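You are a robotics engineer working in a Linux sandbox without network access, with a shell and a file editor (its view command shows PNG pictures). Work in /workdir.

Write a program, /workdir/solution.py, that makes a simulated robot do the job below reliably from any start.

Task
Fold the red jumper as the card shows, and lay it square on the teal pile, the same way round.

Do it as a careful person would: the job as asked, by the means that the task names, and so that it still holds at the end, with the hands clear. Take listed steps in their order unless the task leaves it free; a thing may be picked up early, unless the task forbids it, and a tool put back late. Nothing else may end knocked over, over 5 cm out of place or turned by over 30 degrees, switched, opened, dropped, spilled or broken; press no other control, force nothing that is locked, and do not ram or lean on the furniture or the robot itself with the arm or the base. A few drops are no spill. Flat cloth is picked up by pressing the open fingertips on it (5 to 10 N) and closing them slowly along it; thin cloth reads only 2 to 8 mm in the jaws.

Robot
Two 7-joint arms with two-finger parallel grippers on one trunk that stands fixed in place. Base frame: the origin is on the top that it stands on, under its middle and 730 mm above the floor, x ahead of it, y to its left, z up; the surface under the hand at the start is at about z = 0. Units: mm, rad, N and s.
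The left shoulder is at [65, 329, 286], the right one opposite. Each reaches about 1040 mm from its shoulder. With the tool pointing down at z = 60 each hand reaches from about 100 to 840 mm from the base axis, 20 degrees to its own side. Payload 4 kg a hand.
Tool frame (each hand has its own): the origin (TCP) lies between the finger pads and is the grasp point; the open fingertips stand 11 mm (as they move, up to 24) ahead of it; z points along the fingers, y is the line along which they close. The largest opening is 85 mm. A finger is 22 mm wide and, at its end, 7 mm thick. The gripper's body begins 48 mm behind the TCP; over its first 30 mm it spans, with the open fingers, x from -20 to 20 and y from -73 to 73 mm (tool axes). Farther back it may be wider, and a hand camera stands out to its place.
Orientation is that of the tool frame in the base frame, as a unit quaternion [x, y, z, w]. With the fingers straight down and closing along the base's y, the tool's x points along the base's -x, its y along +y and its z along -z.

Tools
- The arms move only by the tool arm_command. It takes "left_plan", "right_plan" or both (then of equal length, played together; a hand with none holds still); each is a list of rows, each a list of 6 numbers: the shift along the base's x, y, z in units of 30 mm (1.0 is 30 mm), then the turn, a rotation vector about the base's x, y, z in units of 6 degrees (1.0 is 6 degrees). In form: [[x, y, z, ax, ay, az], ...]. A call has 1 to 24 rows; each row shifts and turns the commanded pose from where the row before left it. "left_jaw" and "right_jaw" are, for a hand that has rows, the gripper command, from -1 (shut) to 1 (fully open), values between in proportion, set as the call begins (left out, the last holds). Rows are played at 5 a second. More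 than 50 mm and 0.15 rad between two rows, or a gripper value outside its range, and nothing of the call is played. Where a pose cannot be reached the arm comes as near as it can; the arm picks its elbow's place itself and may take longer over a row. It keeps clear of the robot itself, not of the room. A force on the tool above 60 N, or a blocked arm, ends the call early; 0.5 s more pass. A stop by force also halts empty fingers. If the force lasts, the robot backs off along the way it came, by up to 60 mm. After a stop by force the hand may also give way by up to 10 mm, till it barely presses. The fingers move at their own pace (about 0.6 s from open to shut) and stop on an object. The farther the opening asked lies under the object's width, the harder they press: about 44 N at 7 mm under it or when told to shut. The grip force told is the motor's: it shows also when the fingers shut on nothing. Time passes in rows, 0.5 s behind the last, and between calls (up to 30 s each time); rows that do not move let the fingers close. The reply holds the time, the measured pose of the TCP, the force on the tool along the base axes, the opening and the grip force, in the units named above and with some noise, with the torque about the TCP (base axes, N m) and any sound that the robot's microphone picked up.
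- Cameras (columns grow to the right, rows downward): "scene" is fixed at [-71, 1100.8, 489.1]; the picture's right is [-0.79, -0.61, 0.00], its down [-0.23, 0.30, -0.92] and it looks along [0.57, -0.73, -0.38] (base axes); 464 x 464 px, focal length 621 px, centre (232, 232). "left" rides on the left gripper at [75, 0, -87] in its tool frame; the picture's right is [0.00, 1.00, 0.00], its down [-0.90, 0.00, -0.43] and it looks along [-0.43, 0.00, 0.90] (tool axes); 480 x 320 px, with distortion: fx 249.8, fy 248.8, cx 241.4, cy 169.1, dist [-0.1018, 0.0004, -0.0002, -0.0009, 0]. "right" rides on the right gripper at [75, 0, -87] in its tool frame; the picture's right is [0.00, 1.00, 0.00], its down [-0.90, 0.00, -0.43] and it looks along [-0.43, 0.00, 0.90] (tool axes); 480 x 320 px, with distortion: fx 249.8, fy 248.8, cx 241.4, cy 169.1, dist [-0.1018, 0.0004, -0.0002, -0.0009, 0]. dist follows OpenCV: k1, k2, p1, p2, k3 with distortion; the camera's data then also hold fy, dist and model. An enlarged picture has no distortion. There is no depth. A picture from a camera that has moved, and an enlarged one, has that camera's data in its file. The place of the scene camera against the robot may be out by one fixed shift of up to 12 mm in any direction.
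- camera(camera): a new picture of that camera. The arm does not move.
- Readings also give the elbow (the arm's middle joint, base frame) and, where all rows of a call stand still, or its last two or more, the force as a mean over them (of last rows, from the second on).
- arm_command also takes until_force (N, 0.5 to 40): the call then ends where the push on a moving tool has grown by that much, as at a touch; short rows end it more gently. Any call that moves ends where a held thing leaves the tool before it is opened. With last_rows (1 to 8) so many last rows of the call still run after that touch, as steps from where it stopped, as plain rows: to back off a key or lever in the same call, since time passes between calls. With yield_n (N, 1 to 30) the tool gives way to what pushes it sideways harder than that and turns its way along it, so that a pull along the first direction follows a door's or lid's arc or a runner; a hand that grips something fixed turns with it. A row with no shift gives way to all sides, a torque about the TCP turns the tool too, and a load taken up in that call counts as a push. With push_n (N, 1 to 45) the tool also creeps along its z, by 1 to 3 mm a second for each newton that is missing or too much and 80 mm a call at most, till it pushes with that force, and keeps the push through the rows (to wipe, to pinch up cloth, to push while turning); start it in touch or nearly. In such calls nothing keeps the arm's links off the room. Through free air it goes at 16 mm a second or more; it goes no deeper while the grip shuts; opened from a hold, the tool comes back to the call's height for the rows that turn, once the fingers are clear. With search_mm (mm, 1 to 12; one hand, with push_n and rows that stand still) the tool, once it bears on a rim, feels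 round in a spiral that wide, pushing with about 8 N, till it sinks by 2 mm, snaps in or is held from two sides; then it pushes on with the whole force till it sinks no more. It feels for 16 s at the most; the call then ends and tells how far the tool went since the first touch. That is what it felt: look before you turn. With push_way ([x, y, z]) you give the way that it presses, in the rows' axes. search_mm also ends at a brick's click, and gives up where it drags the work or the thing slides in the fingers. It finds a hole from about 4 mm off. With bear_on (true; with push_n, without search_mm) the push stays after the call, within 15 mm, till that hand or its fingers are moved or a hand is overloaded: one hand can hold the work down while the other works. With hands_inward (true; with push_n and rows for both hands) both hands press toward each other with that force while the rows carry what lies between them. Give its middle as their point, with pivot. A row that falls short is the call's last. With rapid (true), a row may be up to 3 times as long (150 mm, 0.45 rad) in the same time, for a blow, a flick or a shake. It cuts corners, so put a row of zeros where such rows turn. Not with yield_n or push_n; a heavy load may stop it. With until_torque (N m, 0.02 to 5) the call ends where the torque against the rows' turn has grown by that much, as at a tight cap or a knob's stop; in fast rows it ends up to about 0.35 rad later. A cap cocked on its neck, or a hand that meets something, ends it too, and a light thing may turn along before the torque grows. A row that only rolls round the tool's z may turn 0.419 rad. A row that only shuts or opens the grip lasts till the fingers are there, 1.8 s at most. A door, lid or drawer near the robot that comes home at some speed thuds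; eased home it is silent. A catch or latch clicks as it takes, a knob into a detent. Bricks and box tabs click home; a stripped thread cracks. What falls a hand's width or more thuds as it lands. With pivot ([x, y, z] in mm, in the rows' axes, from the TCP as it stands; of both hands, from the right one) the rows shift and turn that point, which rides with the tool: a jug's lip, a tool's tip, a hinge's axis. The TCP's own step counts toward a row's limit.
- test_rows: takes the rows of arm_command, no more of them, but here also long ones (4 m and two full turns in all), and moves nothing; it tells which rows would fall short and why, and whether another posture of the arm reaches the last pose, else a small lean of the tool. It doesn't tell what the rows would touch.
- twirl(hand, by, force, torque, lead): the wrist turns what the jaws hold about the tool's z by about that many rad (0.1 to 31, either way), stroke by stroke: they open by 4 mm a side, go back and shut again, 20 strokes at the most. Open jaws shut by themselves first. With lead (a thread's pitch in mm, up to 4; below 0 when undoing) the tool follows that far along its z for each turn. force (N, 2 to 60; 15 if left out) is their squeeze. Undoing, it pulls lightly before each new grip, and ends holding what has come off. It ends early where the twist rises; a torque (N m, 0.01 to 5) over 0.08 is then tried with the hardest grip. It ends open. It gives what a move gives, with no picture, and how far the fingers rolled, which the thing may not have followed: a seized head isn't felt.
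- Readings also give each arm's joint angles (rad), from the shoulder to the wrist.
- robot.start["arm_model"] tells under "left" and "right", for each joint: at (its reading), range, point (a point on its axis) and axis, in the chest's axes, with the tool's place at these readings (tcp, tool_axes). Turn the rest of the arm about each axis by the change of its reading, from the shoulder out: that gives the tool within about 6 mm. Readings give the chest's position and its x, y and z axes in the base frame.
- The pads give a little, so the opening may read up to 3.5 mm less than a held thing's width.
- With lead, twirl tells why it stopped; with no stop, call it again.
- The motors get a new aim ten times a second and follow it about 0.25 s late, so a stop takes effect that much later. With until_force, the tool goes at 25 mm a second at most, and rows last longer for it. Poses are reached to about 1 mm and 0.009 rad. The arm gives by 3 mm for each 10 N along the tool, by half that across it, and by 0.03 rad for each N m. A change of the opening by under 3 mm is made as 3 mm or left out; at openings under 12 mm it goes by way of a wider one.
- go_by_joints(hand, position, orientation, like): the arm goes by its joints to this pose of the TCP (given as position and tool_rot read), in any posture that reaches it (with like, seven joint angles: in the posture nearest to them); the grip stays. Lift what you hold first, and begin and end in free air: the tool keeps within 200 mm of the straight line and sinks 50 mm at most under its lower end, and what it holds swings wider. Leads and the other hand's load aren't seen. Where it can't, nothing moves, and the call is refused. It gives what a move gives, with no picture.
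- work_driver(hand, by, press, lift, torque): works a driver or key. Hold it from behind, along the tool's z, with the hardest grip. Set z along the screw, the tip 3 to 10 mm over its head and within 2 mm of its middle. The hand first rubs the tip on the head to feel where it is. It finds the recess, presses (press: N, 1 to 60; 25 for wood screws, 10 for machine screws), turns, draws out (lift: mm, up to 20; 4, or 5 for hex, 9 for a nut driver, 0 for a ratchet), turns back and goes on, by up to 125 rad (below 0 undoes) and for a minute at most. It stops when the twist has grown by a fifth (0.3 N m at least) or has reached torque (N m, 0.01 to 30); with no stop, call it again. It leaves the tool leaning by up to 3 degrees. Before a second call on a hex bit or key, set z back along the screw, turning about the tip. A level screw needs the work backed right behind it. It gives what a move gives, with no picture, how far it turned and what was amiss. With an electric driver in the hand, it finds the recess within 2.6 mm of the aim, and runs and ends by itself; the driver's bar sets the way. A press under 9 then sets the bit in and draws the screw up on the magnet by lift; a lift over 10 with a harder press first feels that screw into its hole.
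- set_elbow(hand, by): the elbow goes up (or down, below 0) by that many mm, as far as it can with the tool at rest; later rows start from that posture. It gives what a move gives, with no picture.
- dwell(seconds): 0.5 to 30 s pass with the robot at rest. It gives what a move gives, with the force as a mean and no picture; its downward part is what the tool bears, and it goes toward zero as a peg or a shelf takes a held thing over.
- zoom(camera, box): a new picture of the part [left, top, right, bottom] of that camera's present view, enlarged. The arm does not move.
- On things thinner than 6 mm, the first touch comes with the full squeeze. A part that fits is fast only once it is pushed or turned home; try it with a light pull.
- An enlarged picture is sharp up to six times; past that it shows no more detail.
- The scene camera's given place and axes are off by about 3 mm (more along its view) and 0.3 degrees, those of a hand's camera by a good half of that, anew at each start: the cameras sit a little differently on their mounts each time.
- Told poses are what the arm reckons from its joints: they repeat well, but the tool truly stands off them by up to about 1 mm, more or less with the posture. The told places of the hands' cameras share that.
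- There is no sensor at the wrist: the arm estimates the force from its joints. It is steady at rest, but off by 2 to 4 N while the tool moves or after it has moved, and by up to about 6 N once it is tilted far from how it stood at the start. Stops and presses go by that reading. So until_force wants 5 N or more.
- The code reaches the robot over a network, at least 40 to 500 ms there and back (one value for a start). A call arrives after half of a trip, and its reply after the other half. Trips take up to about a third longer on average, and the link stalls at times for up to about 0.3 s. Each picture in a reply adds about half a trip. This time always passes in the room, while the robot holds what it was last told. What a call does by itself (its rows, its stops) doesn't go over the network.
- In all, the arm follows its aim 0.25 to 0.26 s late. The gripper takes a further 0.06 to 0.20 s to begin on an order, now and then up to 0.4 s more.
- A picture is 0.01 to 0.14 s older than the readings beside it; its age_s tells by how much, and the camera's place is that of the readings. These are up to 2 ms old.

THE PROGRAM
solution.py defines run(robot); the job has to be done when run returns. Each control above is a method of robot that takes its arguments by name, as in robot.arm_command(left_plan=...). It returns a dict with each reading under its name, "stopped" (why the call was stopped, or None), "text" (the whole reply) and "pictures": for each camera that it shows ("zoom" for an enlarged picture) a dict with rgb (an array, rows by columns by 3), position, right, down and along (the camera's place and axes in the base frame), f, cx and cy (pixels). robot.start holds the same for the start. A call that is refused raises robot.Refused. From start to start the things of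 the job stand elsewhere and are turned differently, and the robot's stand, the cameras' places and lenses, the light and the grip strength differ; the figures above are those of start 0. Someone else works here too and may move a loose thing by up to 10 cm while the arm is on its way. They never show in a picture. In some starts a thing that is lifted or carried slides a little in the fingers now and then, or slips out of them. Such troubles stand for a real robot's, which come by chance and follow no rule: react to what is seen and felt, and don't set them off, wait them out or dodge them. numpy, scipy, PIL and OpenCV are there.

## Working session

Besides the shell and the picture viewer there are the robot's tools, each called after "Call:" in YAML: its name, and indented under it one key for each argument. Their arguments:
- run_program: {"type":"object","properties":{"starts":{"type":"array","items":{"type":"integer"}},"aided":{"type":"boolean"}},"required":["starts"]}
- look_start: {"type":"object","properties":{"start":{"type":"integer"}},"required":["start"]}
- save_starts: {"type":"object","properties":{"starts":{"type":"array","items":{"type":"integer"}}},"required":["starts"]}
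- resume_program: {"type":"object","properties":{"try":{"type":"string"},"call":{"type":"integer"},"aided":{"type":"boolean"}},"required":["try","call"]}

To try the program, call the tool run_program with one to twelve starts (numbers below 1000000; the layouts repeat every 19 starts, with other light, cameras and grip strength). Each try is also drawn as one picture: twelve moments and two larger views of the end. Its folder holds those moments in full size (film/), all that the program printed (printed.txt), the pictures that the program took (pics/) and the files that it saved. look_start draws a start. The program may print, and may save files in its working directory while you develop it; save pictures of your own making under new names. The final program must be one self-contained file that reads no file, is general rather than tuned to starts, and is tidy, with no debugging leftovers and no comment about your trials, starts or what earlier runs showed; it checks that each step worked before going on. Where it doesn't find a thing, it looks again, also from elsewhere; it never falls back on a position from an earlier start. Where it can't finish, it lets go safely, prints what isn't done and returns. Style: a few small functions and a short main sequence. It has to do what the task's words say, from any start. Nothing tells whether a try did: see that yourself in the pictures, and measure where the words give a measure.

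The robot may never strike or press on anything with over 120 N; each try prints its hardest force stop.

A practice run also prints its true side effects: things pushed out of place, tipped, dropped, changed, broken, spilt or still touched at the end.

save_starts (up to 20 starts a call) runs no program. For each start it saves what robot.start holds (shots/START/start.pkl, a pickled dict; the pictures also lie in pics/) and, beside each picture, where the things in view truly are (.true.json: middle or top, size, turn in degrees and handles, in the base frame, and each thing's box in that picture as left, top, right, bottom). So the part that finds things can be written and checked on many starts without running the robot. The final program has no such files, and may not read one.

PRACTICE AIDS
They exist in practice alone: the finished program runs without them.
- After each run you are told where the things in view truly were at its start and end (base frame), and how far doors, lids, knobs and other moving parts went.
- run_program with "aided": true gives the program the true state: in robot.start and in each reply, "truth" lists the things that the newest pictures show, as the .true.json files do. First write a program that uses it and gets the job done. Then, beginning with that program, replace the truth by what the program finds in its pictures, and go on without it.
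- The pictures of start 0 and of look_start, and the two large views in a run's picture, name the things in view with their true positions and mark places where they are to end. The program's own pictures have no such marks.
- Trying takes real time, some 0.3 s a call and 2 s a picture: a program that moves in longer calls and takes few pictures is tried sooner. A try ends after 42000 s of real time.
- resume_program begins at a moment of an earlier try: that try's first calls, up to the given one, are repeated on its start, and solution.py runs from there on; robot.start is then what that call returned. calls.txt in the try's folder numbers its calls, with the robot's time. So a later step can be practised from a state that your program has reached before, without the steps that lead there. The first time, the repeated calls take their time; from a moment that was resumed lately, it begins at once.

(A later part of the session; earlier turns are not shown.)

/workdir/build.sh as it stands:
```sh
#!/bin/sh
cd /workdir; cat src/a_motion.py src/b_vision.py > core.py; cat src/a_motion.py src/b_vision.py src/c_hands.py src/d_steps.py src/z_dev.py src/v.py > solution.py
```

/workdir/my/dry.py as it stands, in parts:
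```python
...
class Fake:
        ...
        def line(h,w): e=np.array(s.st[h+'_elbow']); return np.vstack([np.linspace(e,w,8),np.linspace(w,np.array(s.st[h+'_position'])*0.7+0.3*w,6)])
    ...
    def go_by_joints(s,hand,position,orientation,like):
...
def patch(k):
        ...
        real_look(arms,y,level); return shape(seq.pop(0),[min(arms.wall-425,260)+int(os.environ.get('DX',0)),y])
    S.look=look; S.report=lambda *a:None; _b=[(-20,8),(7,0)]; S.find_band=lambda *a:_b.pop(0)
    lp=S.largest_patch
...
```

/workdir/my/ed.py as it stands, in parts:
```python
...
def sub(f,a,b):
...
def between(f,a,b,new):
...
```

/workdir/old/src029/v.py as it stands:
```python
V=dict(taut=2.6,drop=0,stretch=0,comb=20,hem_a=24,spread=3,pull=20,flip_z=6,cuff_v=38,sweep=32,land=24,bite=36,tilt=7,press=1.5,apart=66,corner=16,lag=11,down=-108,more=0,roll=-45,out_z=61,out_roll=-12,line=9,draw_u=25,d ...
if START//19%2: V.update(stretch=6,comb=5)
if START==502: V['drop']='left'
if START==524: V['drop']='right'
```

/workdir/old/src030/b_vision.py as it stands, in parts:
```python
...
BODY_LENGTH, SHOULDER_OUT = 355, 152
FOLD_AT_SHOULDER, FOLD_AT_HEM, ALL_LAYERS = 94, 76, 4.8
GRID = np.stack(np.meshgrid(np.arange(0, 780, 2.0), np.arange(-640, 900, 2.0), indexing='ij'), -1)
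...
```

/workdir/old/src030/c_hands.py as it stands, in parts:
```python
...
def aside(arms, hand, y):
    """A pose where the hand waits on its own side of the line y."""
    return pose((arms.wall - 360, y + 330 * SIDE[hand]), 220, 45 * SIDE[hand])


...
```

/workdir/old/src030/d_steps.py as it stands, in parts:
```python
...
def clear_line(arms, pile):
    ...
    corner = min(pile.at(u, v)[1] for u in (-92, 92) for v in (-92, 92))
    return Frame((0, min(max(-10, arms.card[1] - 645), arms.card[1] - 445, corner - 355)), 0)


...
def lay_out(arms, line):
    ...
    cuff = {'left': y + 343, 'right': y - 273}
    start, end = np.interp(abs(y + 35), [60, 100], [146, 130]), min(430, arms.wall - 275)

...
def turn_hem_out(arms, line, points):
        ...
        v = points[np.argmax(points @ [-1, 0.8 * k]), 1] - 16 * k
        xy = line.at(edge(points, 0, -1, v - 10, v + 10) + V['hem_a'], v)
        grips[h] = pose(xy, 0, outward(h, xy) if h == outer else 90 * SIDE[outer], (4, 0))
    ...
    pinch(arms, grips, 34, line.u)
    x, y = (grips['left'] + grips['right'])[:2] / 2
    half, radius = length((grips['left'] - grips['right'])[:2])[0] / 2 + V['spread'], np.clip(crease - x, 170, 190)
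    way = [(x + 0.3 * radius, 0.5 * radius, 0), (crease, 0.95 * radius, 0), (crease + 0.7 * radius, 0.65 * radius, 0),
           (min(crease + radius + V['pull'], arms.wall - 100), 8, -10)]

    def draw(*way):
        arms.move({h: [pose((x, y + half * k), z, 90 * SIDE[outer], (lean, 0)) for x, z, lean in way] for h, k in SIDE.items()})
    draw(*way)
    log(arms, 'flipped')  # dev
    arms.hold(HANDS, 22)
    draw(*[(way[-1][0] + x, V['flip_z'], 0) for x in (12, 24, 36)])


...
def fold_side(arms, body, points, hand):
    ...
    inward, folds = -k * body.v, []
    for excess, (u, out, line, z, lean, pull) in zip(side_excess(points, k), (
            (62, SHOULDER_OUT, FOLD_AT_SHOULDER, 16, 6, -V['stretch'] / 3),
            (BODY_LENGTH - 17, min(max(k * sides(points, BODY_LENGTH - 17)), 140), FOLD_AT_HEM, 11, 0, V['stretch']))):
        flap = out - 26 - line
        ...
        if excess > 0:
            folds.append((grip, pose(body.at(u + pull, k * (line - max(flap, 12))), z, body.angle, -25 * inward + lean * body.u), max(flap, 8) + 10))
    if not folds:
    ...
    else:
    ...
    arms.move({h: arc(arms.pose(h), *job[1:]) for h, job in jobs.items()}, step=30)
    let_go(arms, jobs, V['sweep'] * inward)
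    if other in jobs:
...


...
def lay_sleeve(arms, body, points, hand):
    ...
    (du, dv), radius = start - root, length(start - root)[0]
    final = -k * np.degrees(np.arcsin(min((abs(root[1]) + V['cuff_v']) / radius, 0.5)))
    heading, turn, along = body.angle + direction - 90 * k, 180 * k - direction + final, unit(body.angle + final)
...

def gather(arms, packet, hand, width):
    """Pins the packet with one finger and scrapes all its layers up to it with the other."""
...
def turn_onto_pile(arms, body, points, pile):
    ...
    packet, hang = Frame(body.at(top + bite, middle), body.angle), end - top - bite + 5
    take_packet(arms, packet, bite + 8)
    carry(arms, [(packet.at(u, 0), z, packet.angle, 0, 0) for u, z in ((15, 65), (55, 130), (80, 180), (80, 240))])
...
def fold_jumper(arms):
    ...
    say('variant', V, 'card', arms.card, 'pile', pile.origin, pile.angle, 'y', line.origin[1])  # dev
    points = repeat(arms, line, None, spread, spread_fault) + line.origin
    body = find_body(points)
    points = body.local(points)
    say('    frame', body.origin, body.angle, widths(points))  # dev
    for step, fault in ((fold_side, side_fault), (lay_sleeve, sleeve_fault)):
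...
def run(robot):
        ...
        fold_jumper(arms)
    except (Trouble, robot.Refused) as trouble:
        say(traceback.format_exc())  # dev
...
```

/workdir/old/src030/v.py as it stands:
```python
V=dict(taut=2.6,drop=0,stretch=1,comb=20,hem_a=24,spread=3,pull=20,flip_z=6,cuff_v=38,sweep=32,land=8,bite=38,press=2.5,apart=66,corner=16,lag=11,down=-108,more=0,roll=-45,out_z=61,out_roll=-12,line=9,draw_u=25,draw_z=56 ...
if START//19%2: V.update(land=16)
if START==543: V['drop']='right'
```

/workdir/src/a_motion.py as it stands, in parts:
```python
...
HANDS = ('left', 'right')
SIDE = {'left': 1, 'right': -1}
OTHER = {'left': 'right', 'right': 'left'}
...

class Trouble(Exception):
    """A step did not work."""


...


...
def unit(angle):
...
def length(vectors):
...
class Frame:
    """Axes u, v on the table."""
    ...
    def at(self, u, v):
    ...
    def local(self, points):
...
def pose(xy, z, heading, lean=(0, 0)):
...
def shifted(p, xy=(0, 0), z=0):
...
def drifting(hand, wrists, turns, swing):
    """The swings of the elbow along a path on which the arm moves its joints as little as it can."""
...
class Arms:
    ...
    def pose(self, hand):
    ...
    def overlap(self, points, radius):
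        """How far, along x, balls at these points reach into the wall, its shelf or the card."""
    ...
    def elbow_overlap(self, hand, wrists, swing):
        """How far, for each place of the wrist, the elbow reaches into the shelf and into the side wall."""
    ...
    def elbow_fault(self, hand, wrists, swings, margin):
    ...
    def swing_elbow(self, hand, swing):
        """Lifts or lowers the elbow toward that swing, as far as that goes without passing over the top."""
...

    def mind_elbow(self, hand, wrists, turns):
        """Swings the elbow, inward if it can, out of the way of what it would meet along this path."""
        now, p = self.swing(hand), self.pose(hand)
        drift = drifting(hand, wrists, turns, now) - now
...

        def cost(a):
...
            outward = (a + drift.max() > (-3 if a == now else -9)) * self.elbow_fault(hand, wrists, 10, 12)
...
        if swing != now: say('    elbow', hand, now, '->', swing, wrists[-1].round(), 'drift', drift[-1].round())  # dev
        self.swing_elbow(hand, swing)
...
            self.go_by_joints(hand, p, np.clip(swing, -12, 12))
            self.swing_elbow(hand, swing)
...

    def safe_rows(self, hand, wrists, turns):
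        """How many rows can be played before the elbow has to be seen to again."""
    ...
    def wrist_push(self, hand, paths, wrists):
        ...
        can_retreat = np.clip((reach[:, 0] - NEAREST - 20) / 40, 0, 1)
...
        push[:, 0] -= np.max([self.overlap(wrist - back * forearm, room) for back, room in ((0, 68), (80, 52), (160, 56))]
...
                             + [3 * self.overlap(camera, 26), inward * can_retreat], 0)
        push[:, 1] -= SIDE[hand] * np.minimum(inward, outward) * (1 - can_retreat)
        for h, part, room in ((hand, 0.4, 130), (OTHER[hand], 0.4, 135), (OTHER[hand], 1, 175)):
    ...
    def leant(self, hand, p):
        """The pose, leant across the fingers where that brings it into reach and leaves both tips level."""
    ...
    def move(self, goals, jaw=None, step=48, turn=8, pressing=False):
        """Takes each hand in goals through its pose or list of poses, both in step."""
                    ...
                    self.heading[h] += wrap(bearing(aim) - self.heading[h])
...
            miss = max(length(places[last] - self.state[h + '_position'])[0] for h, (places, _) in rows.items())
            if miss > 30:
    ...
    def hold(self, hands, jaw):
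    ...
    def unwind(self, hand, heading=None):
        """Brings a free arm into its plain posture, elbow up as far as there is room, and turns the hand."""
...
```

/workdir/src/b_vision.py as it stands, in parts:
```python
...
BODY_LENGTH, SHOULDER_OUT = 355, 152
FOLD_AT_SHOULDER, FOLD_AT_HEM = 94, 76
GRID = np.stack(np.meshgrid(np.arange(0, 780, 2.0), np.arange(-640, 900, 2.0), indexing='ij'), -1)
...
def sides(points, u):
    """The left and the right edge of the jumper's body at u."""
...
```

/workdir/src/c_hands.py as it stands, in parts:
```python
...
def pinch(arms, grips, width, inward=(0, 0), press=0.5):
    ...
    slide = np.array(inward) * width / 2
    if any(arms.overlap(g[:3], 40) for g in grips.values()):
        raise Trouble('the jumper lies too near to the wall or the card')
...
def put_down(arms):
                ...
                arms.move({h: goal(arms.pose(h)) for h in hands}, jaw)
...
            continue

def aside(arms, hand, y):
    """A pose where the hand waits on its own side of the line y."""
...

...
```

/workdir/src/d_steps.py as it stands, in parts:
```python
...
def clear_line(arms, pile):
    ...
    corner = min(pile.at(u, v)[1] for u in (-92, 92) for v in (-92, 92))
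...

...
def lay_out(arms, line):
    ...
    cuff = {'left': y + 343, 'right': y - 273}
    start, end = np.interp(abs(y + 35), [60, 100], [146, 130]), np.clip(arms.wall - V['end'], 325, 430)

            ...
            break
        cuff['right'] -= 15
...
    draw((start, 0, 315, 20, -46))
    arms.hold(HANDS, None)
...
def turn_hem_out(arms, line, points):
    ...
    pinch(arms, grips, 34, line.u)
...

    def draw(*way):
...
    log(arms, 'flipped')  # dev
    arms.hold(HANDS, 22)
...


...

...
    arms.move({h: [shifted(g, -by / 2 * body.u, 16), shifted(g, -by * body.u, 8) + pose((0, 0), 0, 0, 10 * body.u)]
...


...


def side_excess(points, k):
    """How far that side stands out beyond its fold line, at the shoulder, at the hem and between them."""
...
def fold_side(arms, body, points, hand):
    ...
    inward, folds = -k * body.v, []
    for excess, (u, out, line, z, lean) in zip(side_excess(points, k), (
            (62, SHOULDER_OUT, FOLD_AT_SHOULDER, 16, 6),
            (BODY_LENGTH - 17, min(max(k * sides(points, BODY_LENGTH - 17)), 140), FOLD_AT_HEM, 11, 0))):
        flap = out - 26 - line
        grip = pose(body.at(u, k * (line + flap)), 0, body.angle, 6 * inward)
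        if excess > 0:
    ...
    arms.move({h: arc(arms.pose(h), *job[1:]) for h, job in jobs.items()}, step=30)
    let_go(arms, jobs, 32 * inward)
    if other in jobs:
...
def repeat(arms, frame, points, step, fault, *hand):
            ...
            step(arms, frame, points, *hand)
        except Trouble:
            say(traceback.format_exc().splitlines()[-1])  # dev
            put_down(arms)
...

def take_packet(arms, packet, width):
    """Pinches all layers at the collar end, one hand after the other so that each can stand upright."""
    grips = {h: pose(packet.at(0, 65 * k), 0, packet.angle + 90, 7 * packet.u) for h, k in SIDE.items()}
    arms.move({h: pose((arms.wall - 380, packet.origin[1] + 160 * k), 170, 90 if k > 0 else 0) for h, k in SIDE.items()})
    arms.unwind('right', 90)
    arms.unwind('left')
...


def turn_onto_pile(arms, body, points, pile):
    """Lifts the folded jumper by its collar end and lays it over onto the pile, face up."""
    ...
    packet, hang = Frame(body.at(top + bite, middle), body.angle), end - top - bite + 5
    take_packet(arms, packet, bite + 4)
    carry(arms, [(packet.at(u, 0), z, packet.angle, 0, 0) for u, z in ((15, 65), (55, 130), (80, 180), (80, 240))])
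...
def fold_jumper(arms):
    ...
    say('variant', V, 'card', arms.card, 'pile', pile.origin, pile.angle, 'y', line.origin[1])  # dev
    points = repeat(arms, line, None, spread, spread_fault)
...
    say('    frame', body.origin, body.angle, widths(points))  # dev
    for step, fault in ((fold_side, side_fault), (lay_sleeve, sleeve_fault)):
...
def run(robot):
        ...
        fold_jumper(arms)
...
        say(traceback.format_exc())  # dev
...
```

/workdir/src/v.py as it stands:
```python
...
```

```bash
cd /workdir && cat my/ed.py && diff -rq src old/src030; python3 - <<'E'
import sys; sys.path.insert(0,'my')
from ed import *
# --- motion
sub(A,'''class Trouble(Exception):
    """A step did not work."""
''','''class Trouble(Exception):
    """A step did not work."""


class Knock(Exception):
    """A hand has met something hard, so the room is not as it seemed."""
''')
between(A,'''    def mind_elbow(self''','''    def safe_rows(self''','''    def mind_elbow(self, hand, wrists, turns):
        """Swings the elbow, inward if it can, out of the way of what it would meet along this path."""
        now, p = self.swing(hand), self.pose(hand)
        drift = drifting(hand, wrists, turns, now) - now
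        free = p[2] > 45 and length(p[:3] - self.pose(OTHER[hand])[:3])[0] > 150

        def cost(a):
            on_way = self.elbow_overlap(hand, wrists[0], np.linspace(now, a, 12)[:, None]).max(0)
            outward = (a + drift.max() > (-3 if a == now else -9)) * self.elbow_fault(hand, wrists, 10, 12)
            return (self.elbow_fault(hand, wrists, a + drift, 4 if a == now else 9) + outward / 4
                    + 3 * max(on_way.max() - max(on_way[0], 8), 0) + abs(a - now) / 15)
        swing = min([now] + [a for a in range(-51, 82, 3) if abs(a) > 10 and (free or a * now > 0)], key=cost)
        if swing != now: say('    elbow', hand, now, '->', swing, wrists[-1].round(), 'drift', drift[-1].round())  # dev
        self.swing_elbow(hand, swing)
        if free and self.swing(hand) * swing <= 0 and abs(self.swing(hand) - swing) > 6:
            self.go_by_joints(hand, p, np.clip(swing, -12, 12))
            self.swing_elbow(hand, swing)
        if abs(self.swing(hand) - swing) > 6: say('    elbow got', self.swing(hand))  # dev

''')
sub(A,'''        push[:, 0] -= np.max([self.overlap(wrist - back * forearm, room) for back, room in ((0, 68), (80, 52), (160, 56))]
                             + [3 * self.overlap(camera, 26), inward * can_retreat], 0)
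''','''        knuckles = [tips + 0.22 * (wrist - tips) + 48 * k * np.c_[unit(paths[hand][:, 3] + 90).T, 0 * reach] for k in (-1, 1)]
        push[:, 0] -= np.max([self.overlap(wrist - back * forearm, room) for back, room in ((0, 68), (80, 52), (160, 56))]
                             + [4 * self.overlap(knuckle, 14) for knuckle in knuckles]
                             + [3 * self.overlap(camera, 26), inward * can_retreat], 0)
''')
sub(A,'''            miss = max(''','''            if 'force' in (self.state['stopped'] or ''):
                raise Knock('a hand met something hard')
            miss = max(''')
# --- hands
sub(C,'''    return pose((arms.wall - 360, y + 330 * SIDE[hand]), 220, 45 * SIDE[hand])''','''    return pose((arms.wall - 320, max(y + 330 * SIDE[hand], arms.card[1] - 920)), 155, 45 * SIDE[hand])''')
sub(C,'''        except Trouble:
            continue''','''        except (Trouble, Knock):
            continue''')
# --- steps
sub(D,'''    return Frame((0, min(max(-10, arms.card[1] - 645), arms.card[1] - 445, corner - 355)), 0)''','''    from_card = 445 if arms.card[0] > 400 else 590
    return Frame((0, min(max(-10, arms.card[1] - 645), arms.card[1] - from_card, corner - 355)), 0)''')
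sub(D,'''min(430, arms.wall - 275)''','''np.clip(arms.wall - V['end'], 325, 430)''')
sub(D,'''        cuff['right'] -= 15
''','''        cuff['right'] -= 15
    cuff['right'] += np.clip(8 * (pull - 3.6), 0, 22)
''')
sub(D,'''    x, y = (grips['left'] + grips['right'])[:2] / 2
    half, radius = length((grips['left'] - grips['right'])[:2])[0] / 2 + V['spread'], np.clip(crease - x, 170, 190)
    way = [(x + 0.3 * radius, 0.5 * radius, 0), (crease, 0.95 * radius, 0), (crease + 0.7 * radius, 0.65 * radius, 0),
           (min(crease + radius + V['pull'], arms.wall - 100), 8, -10)]

    def draw(*way):
        arms.move({h: [pose((x, y + half * k), z, 90 * SIDE[outer], (lean, 0)) for x, z, lean in way] for h, k in SIDE.items()})
    draw(*way)
    log(arms, 'flipped')  # dev
    arms.hold(HANDS, 22)
    draw(*[(way[-1][0] + x, V['flip_z'], 0) for x in (12, 24, 36)])
''','''    (x, y), across = (grips['left'] + grips['right'])[:2] / 2, (grips['left'] - grips['right'])[:2]
    half, radius = length(across)[0] / 2 + 3, np.clip(crease - x, 170, 190)
    end, straight = min(crease + radius + 20, arms.wall - 100), y - radius * across[0] / across[1]

    def draw(*way):
        arms.move({h: [pose((x, y + half * k), z, 90 * SIDE[outer], (lean, 0)) for x, y, z, lean in way] for h, k in SIDE.items()})
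    draw((x + 0.3 * radius, y, 0.5 * radius, 0), (crease, straight, 0.95 * radius, 0),
         (crease + 0.7 * radius, straight, 0.65 * radius, 0), (end, straight, 8, -10))
    log(arms, 'flipped')  # dev
    arms.hold(HANDS, 22)
    draw(*[(end + x, straight, 6, 0) for x in (12, 24, 36)])
''')
sub(D,"V['hem_a']","24")
sub(D,'''def side_excess(points, k):''','''def draw_back(arms, line, points):
    """Draws the spread jumper away from the wall by its shoulders."""
    body, by = find_body(points + line.origin), wall_fault(points, arms.wall) + 18
    grips = {h: pose(body.at(44, 88 * k), 0, body.angle + 90 * k, 6 * body.u - 6 * k * body.v) for h, k in SIDE.items()}
    arms.move({h: shifted(g, z=130) for h, g in grips.items()})
    pinch(arms, grips, 34, body.u)
    arms.move({h: [shifted(g, -by / 2 * body.u, 16), shifted(g, -by * body.u - 0 * body.v, 8) + pose((0, 0), 0, 0, 10 * body.u)]
               for h, g in grips.items()}, step=25)
    let_go(arms, HANDS, -30 * body.u)


def wall_fault(points, wall):
    return points[:, 0].max() - (wall - 58)


def side_excess(points, k):'''.replace(" - 0 * body.v",""))
between(D,'def gather(','def turn_onto_pile','''def take_packet(arms, packet, width):
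    """Pinches all layers at the collar end, one hand after the other so that each can stand upright."""
    grips = {h: pose(packet.at(0, 65 * k), 0, packet.angle + 90, 7 * packet.u) for h, k in SIDE.items()}
    arms.move({h: pose((arms.wall - 380, packet.origin[1] + 160 * k), 170, 90 if k > 0 else 0) for h, k in SIDE.items()})
    arms.unwind('right', 90)
    arms.unwind('left')
    pinch(arms, {'left': grips['left']}, width, packet.u, 1.5)
    lean = arms.leant('right', shifted(grips['right'], -width / 2 * packet.u))[4:] - 20 * packet.v
    arms.move({'left': pose(grips['left'][:2], 17, packet.angle + 90, lean)})
    pinch(arms, {'right': grips['right']}, width, packet.u, 1.5)


''')
sub(D,'take_packet(arms, packet, bite + 8)','take_packet(arms, packet, bite + 4)')
sub(B,'FOLD_AT_SHOULDER, FOLD_AT_HEM, ALL_LAYERS = 94, 76, 4.8','FOLD_AT_SHOULDER, FOLD_AT_HEM = 94, 76')
sub(D,'''    for excess, (u, out, line, z, lean, pull) in zip(side_excess(points, k), (
            (62, SHOULDER_OUT, FOLD_AT_SHOULDER, 16, 6, -V['stretch'] / 3),
            (BODY_LENGTH - 17, min(max(k * sides(points, BODY_LENGTH - 17)), 140), FOLD_AT_HEM, 11, 0, V['stretch']))):''','''    for excess, (u, out, line, z, lean) in zip(side_excess(points, k), (
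            (62, SHOULDER_OUT, FOLD_AT_SHOULDER, 16, 6),
            (BODY_LENGTH - 17, min(max(k * sides(points, BODY_LENGTH - 17)), 140), FOLD_AT_HEM, 11, 0))):''')
sub(D,'body.at(u + pull, k','body.at(u, k')
sub(D,"V['sweep'] * inward","32 * inward")
sub(D,"V['cuff_v']","38")
sub(D,'''    points = repeat(arms, line, None, spread, spread_fault) + line.origin
    body = find_body(points)
    points = body.local(points)
''','''    points = repeat(arms, line, None, spread, spread_fault)
    if wall_fault(points, arms.wall) > 0:
        points = repeat(arms, line, points, draw_back, lambda points: wall_fault(points, arms.wall))
    body = find_body(points + line.origin)
    points = body.local(points + line.origin)
''')
sub(D,'except (Trouble, robot.Refused) as trouble:','except (Trouble, Knock, robot.Refused) as trouble:')
open('src/v.py','w').write('''V=dict(end=285,taut=2.6,drop=0,comb=20,land=24,bite=36,apart=66,corner=16,lag=11,down=-111,more=0,roll=-45,out_z=61,out_roll=-12,line=12,draw_u=25,draw_z=56.5,pat_u=-55,pat_z=59)
if START//19%2: V.update(end=255)
''')
E
./build.sh; Q=1 START=17 python3 my/dry.py 7 10 9 13 2 14 2>&1 | grep -v "^    elbow\|^    tips\|fault\|^    hem\|^    frame\|band\|^variant\|^      " | cut -c1-200
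```

```text
A,B,C,D,Z='src/a_motion.py','src/b_vision.py','src/c_hands.py','src/d_steps.py','src/z_dev.py'
def sub(f,a,b):
    s=open(f).read(); assert s.count(a)==1,(f,a,s.count(a)); open(f,'w').write(s.replace(a,b))
def between(f,a,b,new):
    s=open(f).read(); assert s.count(a)==1 and s.count(b)==1,(s.count(a),s.count(b)); open(f,'w').write(s[:s.index(a)]+new+s[s.index(b):])
===== 7
   KIN right [383. -20. 204.] [383. -20. 514.] 503 [ 0.76  0.43 -0.    1.66 -0.    1.05 -1.42] gap 220 ['shelf 158 50']
   KIN right [ 406. -231.  161.] [ 399. -231.  471.] 399 [-0.45  0.46 -0.99  2.03  0.51  0.9  -2.39] gap 230 ['shelf 116 50']
   KIN left [484.  -1.  64.] [522.  -1. 372.] 575 [ 1.07  1.04  0.92  1.36 -0.86  1.28  1.53] gap 122 []
   KIN left [506.  -1.  30.] [506.  -1. 340.] 558 [ 1.1   1.08  0.93  1.44 -0.92  1.09  1.57] gap 17 []
   KIN left [506.   0. 131.] [502.   0. 441.] 573 [ 1.15  0.97  1.07  1.37 -0.85  1.29  1.25] gap 72 []
   KIN left [434.   5. 150.] [432.   5. 460.] 524 [ 1.38  0.95  1.3   1.58 -0.94  1.34  0.52] gap 103 []
   KIN left [370.   8. 168.] [368.   8. 478.] 485 [ 1.58  0.98  1.51  1.73 -0.99  1.43 -0.16] gap 112 []
   KIN right [505.  -9. 124.] [464.  23. 429.] 555 [ 1.15  0.84  0.8   1.45 -0.49  1.02 -0.3 ] gap 123 []
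   KIN left [232.  31.  24.] [232.  63. 333.] 321 [ 1.17  0.6   0.22  2.28 -0.81  0.26 -0.2 ] gap 106 []
   KIN left [229. -96. 113.] [ 196. -219.  395.] 576 [ 1.75  0.97  0.85  1.36 -0.38  1.39 -0.92] gap 124 []
   KIN right [ 327. -276.  194.] [ 327. -276.  504.] 349 [ 1.31  0.81  1.87  2.19 -0.79  1.34  0.38] gap 124 []
   KIN left [232.  44. 191.] [232.  44. 501.] 397 [ 1.98  0.49  1.32  2.04 -0.55  1.05 -1.52] gap 70 []
   KIN right [ 236. -260.   30.] [ 298. -254.  334.] 255 [ 0.99  0.78  0.99  2.5  -1.08  0.73  0.94] gap 124 []
   KIN left [ 505. -188.   68.] [ 464. -135.  371.] 622 [ 1.15  1.04  0.67  1.14 -0.74  0.96 -0.43] gap 109 []
   KIN right [ 507. -182.   54.] [ 386. -231.  335.] 344 [ 0.97  0.86  1.    2.21 -1.8   0.73 -0.29] gap 118 []
   KIN left [495. -50.  49.] [518.   4. 353.] 566 [ 0.97  0.97  0.68  1.4  -0.88  1.06 -1.61] gap 65 []
   KIN right [ 225. -175.   92.] [ 181. -133.  396.] 256 [ 1.98  0.91  1.61  2.49 -1.02  0.9  -1.26] gap 124 []
Traceback (most recent call last):
  File "/workdir/solution.py", line 1014, in run
    try: _run(robot)
  File "/workdir/solution.py", line 959, in run
    fold_jumper(arms)
    ~~~~~~~~~~~^^^^^^
  File "/workdir/solution.py", line 950, in fold_jumper
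    draw_out(arms, pile)
    ~~~~~~~~^^^^^^^^^^^^
  File "/workdir/solution.py", line 908, in draw_out
  File "/workdir/my/dry.py", line 61, in <lambda>
IndexError: pop from empty list

rows 690
===== 10
   KIN left [279. 149.  65.] [271. 139. 374.] 298 [ 1.33  0.55  0.8   2.36 -0.78  0.51  0.1 ] gap 120 []
   KIN left [553. -69.  25.] [ 515. -101.  331.] 628 [ 1.09  1.16  0.81  1.1  -0.65  1.09 -0.37] gap 103 []
   KIN left [543. 111. 175.] [551. 160. 481.] 555 [ 0.69  0.69  0.62  1.45 -0.59  1.17 -1.51] gap 174 ['shelf 127 51']
   KIN left [261. 534. 277.] [286. 593. 581.] 455 [ 0.06  0.26  1.14  1.83 -0.26  1.41 -0.  ] gap 122 []
Traceback (most recent call last):
  File "/workdir/solution.py", line 1014, in run
    try: _run(robot)
  File "/workdir/solution.py", line 959, in run
    fold_jumper(arms)
    ~~~~~~~~~~~^^^^^^
  File "/workdir/solution.py", line 950, in fold_jumper
    draw_out(arms, pile)
    ~~~~~~~~^^^^^^^^^^^^
  File "/workdir/solution.py", line 908, in draw_out
  File "/workdir/my/dry.py", line 61, in <lambda>
IndexError: pop from empty list

rows 677
===== 9
Traceback (most recent call last):
  File "/workdir/solution.py", line 1014, in run
    try: _run(robot)
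  File "/workdir/solution.py", line 959, in run
    fold_jumper(arms)
    ~~~~~~~~~~~^^^^^^
  File "/workdir/solution.py", line 950, in fold_jumper
    draw_out(arms, pile)
    ~~~~~~~~^^^^^^^^^^^^
  File "/workdir/solution.py", line 908, in draw_out
  File "/workdir/my/dry.py", line 61, in <lambda>
IndexError: pop from empty list

rows 662
===== 13
Traceback (most recent call last):
  File "/workdir/solution.py", line 1014, in run
    try: _run(robot)
  File "/workdir/solution.py", line 959, in run
    fold_jumper(arms)
    ~~~~~~~~~~~^^^^^^
  File "/workdir/solution.py", line 950, in fold_jumper
    draw_out(arms, pile)
    ~~~~~~~~^^^^^^^^^^^^
  File "/workdir/solution.py", line 908, in draw_out
  File "/workdir/my/dry.py", line 61, in <lambda>
IndexError: pop from empty list

rows 657
===== 2
Traceback (most recent call last):
  File "/workdir/solution.py", line 1014, in run
    try: _run(robot)
  File "/workdir/solution.py", line 959, in run
    fold_jumper(arms)
    ~~~~~~~~~~~^^^^^^
  File "/workdir/solution.py", line 950, in fold_jumper
    draw_out(arms, pile)
    ~~~~~~~~^^^^^^^^^^^^
  File "/workdir/solution.py", line 908, in draw_out
  File "/workdir/my/dry.py", line 61, in <lambda>
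IndexError: pop from empty list

rows 665
===== 14
Traceback (most recent call last):
  File "/workdir/solution.py", line 1014, in run
    try: _run(robot)
  File "/workdir/solution.py", line 959, in run
    fold_jumper(arms)
    ~~~~~~~~~~~^^^^^^
  File "/workdir/solution.py", line 950, in fold_jumper
    draw_out(arms, pile)
    ~~~~~~~~^^^^^^^^^^^^
  File "/workdir/solution.py", line 908, in draw_out
  File "/workdir/my/dry.py", line 61, in <lambda>
IndexError: pop from empty list

rows 667
```

```bash
cd /workdir && python3 - <<'E'
import sys; sys.path.insert(0,'my')
from ed import *
sub(D,'''    from_card = 445 if arms.card[0] > 400 else 590
''','')
sub(D,'arms.card[1] - from_card','arms.card[1] - 445')
sub(C,'arms.overlap(g[:3], 40)','arms.overlap(g[:3], 22)')
sub('my/dry.py','_b=[(-20,8),(7,0)]','_b=[(-20,8),(10,0)]')
sub('src/x_air.py','_b=[(-20,8),(7,0)]','_b=[(-20,8),(10,0)]')
E
./build.sh; Q=1 START=0 python3 my/dry.py 7 10 2>&1 | grep -v "^    elbow\|^    tips\|^    hem\|^    frame\|band\|^variant\|^      " | cut -c1-150
```

```text
===== 7
   KIN right [383. -20. 204.] [383. -20. 514.] 503 [ 0.76  0.43 -0.    1.66 -0.    1.05 -1.42] gap 220 ['shelf 158 50']
    spread fault -16.0 220:167/-165 280:287/-285 340:333/-334 ends 168 524
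   KIN right [ 384. -140.  194.] [ 384. -140.  504.] 434 [ 0.32  0.3  -0.27  1.91  0.1   0.94 -0.63] gap 337 ['shelf 165 51']
   KIN left [233. 136.  24.] [246. 161. 333.] 256 [ 0.92  0.56  0.24  2.49 -1.21  0.23  0.48] gap 121 []
   KIN left [230.  61.  71.] [207. -31. 367.] 398 [ 1.79  0.78  0.91  2.03 -0.48  0.87 -0.61] gap 100 []
    fold_side left fault -5.0 30:87/-121 55:87/-177 100:245/-265 160:211/-336 220:87/-143 280:87/-137 340:87/-133 ends -2 354
   KIN left [384. 120. 194.] [384. 120. 504.] 443 [ 0.42  0.32 -0.21  1.88  0.08  0.95 -0.66] gap 333 ['shelf 163 51']
   KIN left [ 505. -137.   25.] [ 464. -169.  331.] 644 [ 1.14  1.15  0.65  1.02 -0.47  1.1  -0.62] gap 123 []
   KIN left [505. -82.  70.] [464. -31. 374.] 549 [ 1.22  1.01  0.97  1.48 -1.07  0.99 -0.  ] gap 73 []
   KIN right [ 232. -170.  194.] [ 232. -170.  504.] 320 [ 2.    0.69  1.92  2.29 -0.69  1.22 -1.29] gap 115 []
    fold_side right fault -5.0 30:87/-87 55:87/-87 100:245/-245 160:211/-209 220:87/-87 280:87/-87 340:87/-87 ends -2 354
    lay_sleeve left fault -39.0 30:87/-87 55:87/-87 100:87/-245 160:87/-209 220:87/-87 280:87/-87 340:87/-87 ends -2 354
    lay_sleeve right fault -39.0 30:87/-87 55:87/-87 100:87/-87 160:87/-87 220:87/-87 280:87/-87 340:87/-87 ends -2 354
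   KIN left [515.  56. 165.] [497. 110. 470.] 523 [ 0.86  0.64  0.63  1.58 -0.62  0.99 -1.59] gap 168 ['shelf 119 45']
    fold_hem fault -39.0 30:89/-89 55:89/-89 100:89/-89 160:89/-89 ends -2 184
rows 693
===== 10
    spread fault -14.0 220:54/-52 280:190/-188 340:308/-306 ends 218 572
   KIN left [279. 149.  65.] [271. 139. 374.] 298 [ 1.33  0.55  0.8   2.36 -0.78  0.51  0.1 ] gap 120 []
    fold_side left fault -5.0 30:87/-119 55:87/-176 100:245/-262 160:211/-336 220:87/-142 280:87/-136 340:87/-132 ends 0 354
   KIN left [553. -69.  25.] [ 515. -101.  331.] 628 [ 1.09  1.16  0.81  1.1  -0.65  1.09 -0.37] gap 103 []
    fold_side right fault -4.0 30:87/-88 55:87/-88 100:245/-242 160:211/-208 220:87/-88 280:87/-88 340:87/-88 ends 0 354
    lay_sleeve left fault -38.0 30:87/-88 55:87/-88 100:87/-242 160:87/-208 220:87/-88 280:87/-88 340:87/-88 ends 0 354
    lay_sleeve right fault -38.0 30:87/-88 55:87/-88 100:87/-88 160:87/-88 220:87/-88 280:87/-88 340:87/-88 ends 0 354
   KIN left [543. 111. 175.] [551. 160. 481.] 555 [ 0.69  0.69  0.62  1.45 -0.59  1.17 -1.51] gap 174 ['shelf 127 51']
    fold_hem fault -39.0 30:89/-88 55:89/-88 100:89/-88 160:89/-88 ends 0 186
   KIN left [261. 534. 277.] [286. 593. 581.] 455 [ 0.06  0.26  1.14  1.83 -0.26  1.41 -0.  ] gap 122 []
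rows 688
```

```bash
cd /workdir && ./build.sh && python3 -c "import ast;ast.parse(open('solution.py').read())" && rm -rf old/src031 && cp -r src old/src031
```

```text
(no output)
```

Call:
run_program:
  starts: [577,580,579,571,587,570,575,584,596,599,603,602]
  aided: true

```text
start 577: the program ran to its end; ended at 287 s after 133 calls; force stops 0; side effects: none; picture: runs/031_start577/film.png
truly, at the start (base frame, mm): red jumper middle [355.0, 73.0, 24.0], its own corners (two of the hem, then the upper outer ends) [[355.0, 170.0, 5.0], [455.0, -1.0, 3.0], [386.0, 34.0, 9.0], [302.0, 60.0, 3.0]], the middle of its top edge [417.0, 105.0, 1.0], 20% lying open; folding card middle [459.0, 474.0, 133.0], turned -92.0 degrees; folded teal jumper middle [186.0, 491.0, 38.0], turned -83.0 degrees; folded teal jumper middle [189.0, 504.0, 13.0], turned -85.0 degrees
truly, at the end (base frame, mm): red jumper middle [325.0, -42.0, 6.0], its own corners (two of the hem, then the upper outer ends) [[286.0, 227.0, 18.0], [340.0, -275.0, 5.0], [216.0, -185.0, 6.0], [214.0, 30.0, 29.0]], the middle of its top edge [166.0, -35.0, 2.0], 75% lying open; folded teal jumper middle [186.0, 491.0, 38.0], turned -83.0 degrees; folded teal jumper middle [189.0, 504.0, 13.0], turned -85.0 degrees; folding card middle [459.0, 474.0, 133.0], turned -92.0 degrees
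The jumper is not folded onto the pile: a move ended 35 mm short (stopped in row 4 (right hand): the arm was blocked (forearm on something outside); the commanded pose is now the measured one)

start 580: the program ran to its end; ended at 588 s after 287 calls; force stops 0; side effects: none; picture: runs/031_start580/film.png
truly, at the start (base frame, mm): red jumper middle [417.0, 257.0, 24.0], its own corners (two of the hem, then the upper outer ends) [[463.0, 343.0, 5.0], [471.0, 146.0, 3.0], [426.0, 208.0, 9.0], [364.0, 271.0, 3.0]], the middle of its top edge [487.0, 257.0, 1.0], 20% lying open
truly, at the end (base frame, mm): red jumper middle [201.0, 661.0, 66.0], its own corners (two of the hem, then the upper outer ends) [[158.0, 623.0, 70.0], [176.0, 667.0, 70.0], [223.0, 598.0, 57.0], [242.0, 677.0, 60.0]], the middle of its top edge [301.0, 596.0, 53.0], 24% lying open; folded teal jumper middle [229.0, 645.0, 38.0], turned -123.0 degrees; folded teal jumper middle [236.0, 647.0, 13.0], turned -125.0 degrees; folding card middle [509.0, 670.0, 133.0], turned -90.0 degrees

start 579: the program ran to its end; ended at 415 s after 238 calls; force stops 0; side effects: none; picture: runs/031_start579/film.png
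truly, at the start (base frame, mm): red jumper middle [459.0, 272.0, 24.0], its own corners (two of the hem, then the upper outer ends) [[469.0, 369.0, 5.0], [550.0, 189.0, 3.0], [485.0, 230.0, 9.0], [404.0, 265.0, 3.0]], the middle of its top edge [523.0, 298.0, 1.0], 20% lying open; folded teal jumper middle [330.0, 678.0, 38.0], turned -81.0 degrees; folded teal jumper middle [332.0, 694.0, 13.0], turned -84.0 degrees; folding card middle [610.0, 702.0, 133.0], turned -90.0 degrees
truly, at the end (base frame, mm): red jumper middle [305.0, 685.0, 67.0], its own corners (two of the hem, then the upper outer ends) [[292.0, 621.0, 64.0], [283.0, 668.0, 69.0], [357.0, 670.0, 56.0], [328.0, 742.0, 61.0]], the middle of its top edge [414.0, 711.0, 53.0], 22% lying open; folded teal jumper middle [330.0, 678.0, 38.0], turned -81.0 degrees; folded teal jumper middle [332.0, 694.0, 13.0], turned -84.0 degrees; folding card middle [610.0, 702.0, 133.0], turned -90.0 degrees

start 571: the program ran to its end; ended at 358 s after 199 calls; force stops 0; side effects: none; picture: runs/031_start571/film.png
truly, at the start (base frame, mm): red jumper middle [493.0, 283.0, 24.0], its own corners (two of the hem, then the upper outer ends) [[519.0, 377.0, 5.0], [569.0, 186.0, 3.0], [512.0, 238.0, 9.0], [438.0, 285.0, 3.0]], the middle of its top edge [561.0, 298.0, 1.0], 20% lying open; folded teal jumper middle [335.0, 649.0, 38.0], turned -54.0 degrees; folding card middle [609.0, 670.0, 133.0], turned -90.0 degrees; folded teal jumper middle [338.0, 664.0, 13.0], turned -56.0 degrees
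truly, at the end (base frame, mm): red jumper middle [316.0, 638.0, 66.0], its own corners (two of the hem, then the upper outer ends) [[326.0, 599.0, 77.0], [299.0, 611.0, 67.0], [363.0, 658.0, 58.0], [333.0, 715.0, 63.0]], the middle of its top edge [397.0, 710.0, 55.0], 21% lying open; folded teal jumper middle [336.0, 649.0, 38.0], turned -54.0 degrees; folded teal jumper middle [338.0, 664.0, 13.0], turned -56.0 degrees; folding card middle [609.0, 670.0, 133.0], turned -90.0 degrees

start 587: the program ran to its end; ended at 380 s after 181 calls; force stops 0; side effects: none; picture: runs/031_start587/film.png
truly, at the start (base frame, mm): red jumper middle [502.0, 233.0, 24.0], its own corners (two of the hem, then the upper outer ends) [[504.0, 330.0, 5.0], [601.0, 158.0, 3.0], [532.0, 193.0, 9.0], [449.0, 221.0, 3.0]], the middle of its top edge [565.0, 265.0, 1.0], 20% lying open; folding card middle [610.0, 620.0, 133.0], turned -90.0 degrees
truly, at the end (base frame, mm): red jumper middle [302.0, 700.0, 66.0], its own corners (two of the hem, then the upper outer ends) [[266.0, 648.0, 60.0], [295.0, 701.0, 58.0], [342.0, 652.0, 56.0], [362.0, 720.0, 69.0]], the middle of its top edge [407.0, 663.0, 54.0], 22% lying open; folded teal jumper middle [330.0, 684.0, 38.0], turned -115.0 degrees; folded teal jumper middle [334.0, 687.0, 13.0], turned -117.0 degrees; folding card middle [610.0, 620.0, 133.0], turned -90.0 degrees

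start 570: the program ran to its end; ended at 365 s after 195 calls; force stops 0; side effects: none; picture: runs/031_start570/film.png
truly, at the start (base frame, mm): red jumper middle [374.0, 121.0, 24.0], its own corners (two of the hem, then the upper outer ends) [[390.0, 217.0, 5.0], [460.0, 32.0, 3.0], [397.0, 78.0, 9.0], [319.0, 117.0, 3.0]], the middle of its top edge [440.0, 143.0, 1.0], 20% lying open; folded teal jumper middle [288.0, 612.0, 38.0], turned -74.0 degrees; folding card middle [558.0, 605.0, 133.0], turned -88.0 degrees; folded teal jumper middle [289.0, 633.0, 13.0], turned -77.0 degrees
truly, at the end (base frame, mm): red jumper middle [259.0, 605.0, 67.0], its own corners (two of the hem, then the upper outer ends) [[277.0, 581.0, 66.0], [245.0, 575.0, 76.0], [330.0, 598.0, 58.0], [267.0, 663.0, 64.0]], the middle of its top edge [369.0, 637.0, 53.0], 22% lying open; folded teal jumper middle [288.0, 612.0, 38.0], turned -74.0 degrees; folded teal jumper middle [289.0, 633.0, 13.0], turned -77.0 degrees; folding card middle [558.0, 605.0, 133.0], turned -88.0 degrees

start 575: the program ran to its end; ended at 419 s after 199 calls; force stops 0; side effects: none; picture: runs/031_start575/film.png
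truly, at the start (base frame, mm): red jumper middle [423.0, -104.0, 24.0], its own corners (two of the hem, then the upper outer ends) [[455.0, -12.0, 5.0], [494.0, -206.0, 3.0], [439.0, -151.0, 9.0], [369.0, -99.0, 3.0]], the middle of its top edge [492.0, -93.0, 1.0], 20% lying open; folding card middle [557.0, 319.0, 133.0], turned -89.0 degrees; folded teal jumper middle [288.0, 343.0, 38.0], turned -71.0 degrees; folded teal jumper middle [289.0, 363.0, 13.0], turned -74.0 degrees
truly, at the end (base frame, mm): red jumper middle [262.0, 336.0, 65.0], its own corners (two of the hem, then the upper outer ends) [[223.0, 326.0, 74.0], [239.0, 328.0, 69.0], [317.0, 327.0, 60.0], [279.0, 393.0, 59.0]], the middle of its top edge [365.0, 381.0, 54.0], 23% lying open; folded teal jumper middle [288.0, 343.0, 38.0], turned -71.0 degrees; folded teal jumper middle [289.0, 363.0, 13.0], turned -74.0 degrees; folding card middle [557.0, 319.0, 133.0], turned -89.0 degrees

start 584: the program ran to its end; ended at 475 s after 225 calls; force stops 0; side effects: none; picture: runs/031_start584/film.png
truly, at the start (base frame, mm): red jumper middle [441.0, 191.0, 24.0], its own corners (two of the hem, then the upper outer ends) [[473.0, 283.0, 5.0], [511.0, 89.0, 3.0], [457.0, 144.0, 9.0], [387.0, 196.0, 3.0]], the middle of its top edge [510.0, 202.0, 1.0], 20% lying open; folding card middle [561.0, 670.0, 133.0], turned -88.0 degrees; folded teal jumper middle [278.0, 641.0, 38.0], turned -123.0 degrees; folded teal jumper middle [285.0, 643.0, 13.0], turned -125.0 degrees
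truly, at the end (base frame, mm): red jumper middle [250.0, 663.0, 66.0], its own corners (two of the hem, then the upper outer ends) [[214.0, 632.0, 68.0], [232.0, 670.0, 71.0], [284.0, 608.0, 57.0], [327.0, 667.0, 60.0]], the middle of its top edge [349.0, 601.0, 53.0], 22% lying open; folded teal jumper middle [285.0, 636.0, 38.0], turned -123.0 degrees; folded teal jumper middle [292.0, 638.0, 13.0], turned -126.0 degrees; folding card middle [561.0, 670.0, 133.0], turned -88.0 degrees

start 596: the program ran to its end; ended at 590 s after 263 calls; force stops 0; side effects: none; picture: runs/031_start596/film.png
truly, at the start (base frame, mm): red jumper middle [355.0, 73.0, 24.0], its own corners (two of the hem, then the upper outer ends) [[355.0, 171.0, 5.0], [455.0, -1.0, 3.0], [386.0, 34.0, 9.0], [302.0, 60.0, 3.0]], the middle of its top edge [417.0, 106.0, 1.0], 20% lying open; folding card middle [459.0, 474.0, 133.0], turned -92.0 degrees; folded teal jumper middle [186.0, 491.0, 38.0], turned -83.0 degrees; folded teal jumper middle [189.0, 505.0, 13.0], turned -85.0 degrees
truly, at the end (base frame, mm): red jumper middle [398.0, -25.0, 9.0], its own corners (two of the hem, then the upper outer ends) [[346.0, 327.0, 4.0], [364.0, -281.0, 3.0], [360.0, -184.0, 11.0], [366.0, 112.0, 15.0]], the middle of its top edge [322.0, -34.0, 5.0], 54% lying open; folded teal jumper middle [186.0, 491.0, 38.0], turned -83.0 degrees; folded teal jumper middle [189.0, 505.0, 13.0], turned -85.0 degrees; folding card middle [465.0, 474.0, 133.0], turned -90.0 degrees
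The jumper is not folded onto the pile: the step 'spread' did not work

start 599: the program ran to its end; ended at 572 s after 266 calls; force stops 0; side effects: none; picture: runs/031_start599/film.png
truly, at the start (base frame, mm): red jumper middle [417.0, 257.0, 24.0], its own corners (two of the hem, then the upper outer ends) [[463.0, 343.0, 5.0], [471.0, 146.0, 3.0], [426.0, 208.0, 9.0], [364.0, 271.0, 3.0]], the middle of its top edge [487.0, 257.0, 1.0], 20% lying open; folding card middle [509.0, 670.0, 133.0], turned -90.0 degrees; folded teal jumper middle [229.0, 645.0, 38.0], turned -122.0 degrees; folded teal jumper middle [236.0, 647.0, 13.0], turned -125.0 degrees
truly, at the end (base frame, mm): red jumper middle [216.0, 661.0, 66.0], its own corners (two of the hem, then the upper outer ends) [[151.0, 635.0, 69.0], [181.0, 670.0, 69.0], [239.0, 594.0, 57.0], [290.0, 673.0, 59.0]], the middle of its top edge [303.0, 595.0, 57.0], 22% lying open; folded teal jumper middle [248.0, 636.0, 38.0], turned -126.0 degrees; folded teal jumper middle [256.0, 637.0, 13.0], turned -129.0 degrees; folding card middle [509.0, 670.0, 133.0], turned -90.0 degrees

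start 603: the program ran to its end; ended at 444 s after 212 calls; force stops 0; side effects: none; picture: runs/031_start603/film.png
truly, at the start (base frame, mm): red jumper middle [441.0, 191.0, 24.0], its own corners (two of the hem, then the upper outer ends) [[473.0, 283.0, 5.0], [511.0, 89.0, 3.0], [457.0, 144.0, 9.0], [387.0, 196.0, 3.0]], the middle of its top edge [510.0, 201.0, 1.0], 20% lying open; folded teal jumper middle [278.0, 641.0, 38.0], turned -123.0 degrees; folding card middle [561.0, 670.0, 133.0], turned -88.0 degrees; folded teal jumper middle [285.0, 643.0, 13.0], turned -125.0 degrees
truly, at the end (base frame, mm): red jumper middle [248.0, 657.0, 66.0], its own corners (two of the hem, then the upper outer ends) [[200.0, 626.0, 67.0], [224.0, 675.0, 71.0], [284.0, 604.0, 60.0], [299.0, 683.0, 62.0]], the middle of its top edge [352.0, 592.0, 53.0], 24% lying open; folded teal jumper middle [278.0, 641.0, 38.0], turned -123.0 degrees; folded teal jumper middle [286.0, 642.0, 13.0], turned -126.0 degrees; folding card middle [561.0, 670.0, 133.0], turned -88.0 degrees

start 602: the program ran to its end; ended at 390 s after 204 calls; force stops 0; side effects: none; picture: runs/031_start602/film.png
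truly, at the start (base frame, mm): red jumper middle [481.0, 312.0, 24.0], its own corners (two of the hem, then the upper outer ends) [[479.0, 409.0, 5.0], [582.0, 241.0, 3.0], [512.0, 274.0, 9.0], [428.0, 298.0, 3.0]], the middle of its top edge [542.0, 346.0, 1.0], 20% lying open; folded teal jumper middle [328.0, 644.0, 38.0], turned -90.0 degrees; folding card middle [606.0, 684.0, 133.0], turned -88.0 degrees; folded teal jumper middle [335.0, 652.0, 13.0], turned -93.0 degrees
truly, at the end (base frame, mm): red jumper middle [300.0, 645.0, 66.0], its own corners (two of the hem, then the upper outer ends) [[266.0, 610.0, 73.0], [280.0, 639.0, 69.0], [352.0, 627.0, 61.0], [354.0, 692.0, 66.0]], the middle of its top edge [412.0, 654.0, 53.0], 22% lying open; folded teal jumper middle [329.0, 644.0, 38.0], turned -90.0 degrees; folded teal jumper middle [335.0, 652.0, 13.0], turned -93.0 degrees; folding card middle [606.0, 684.0, 133.0], turned -88.0 degrees
```

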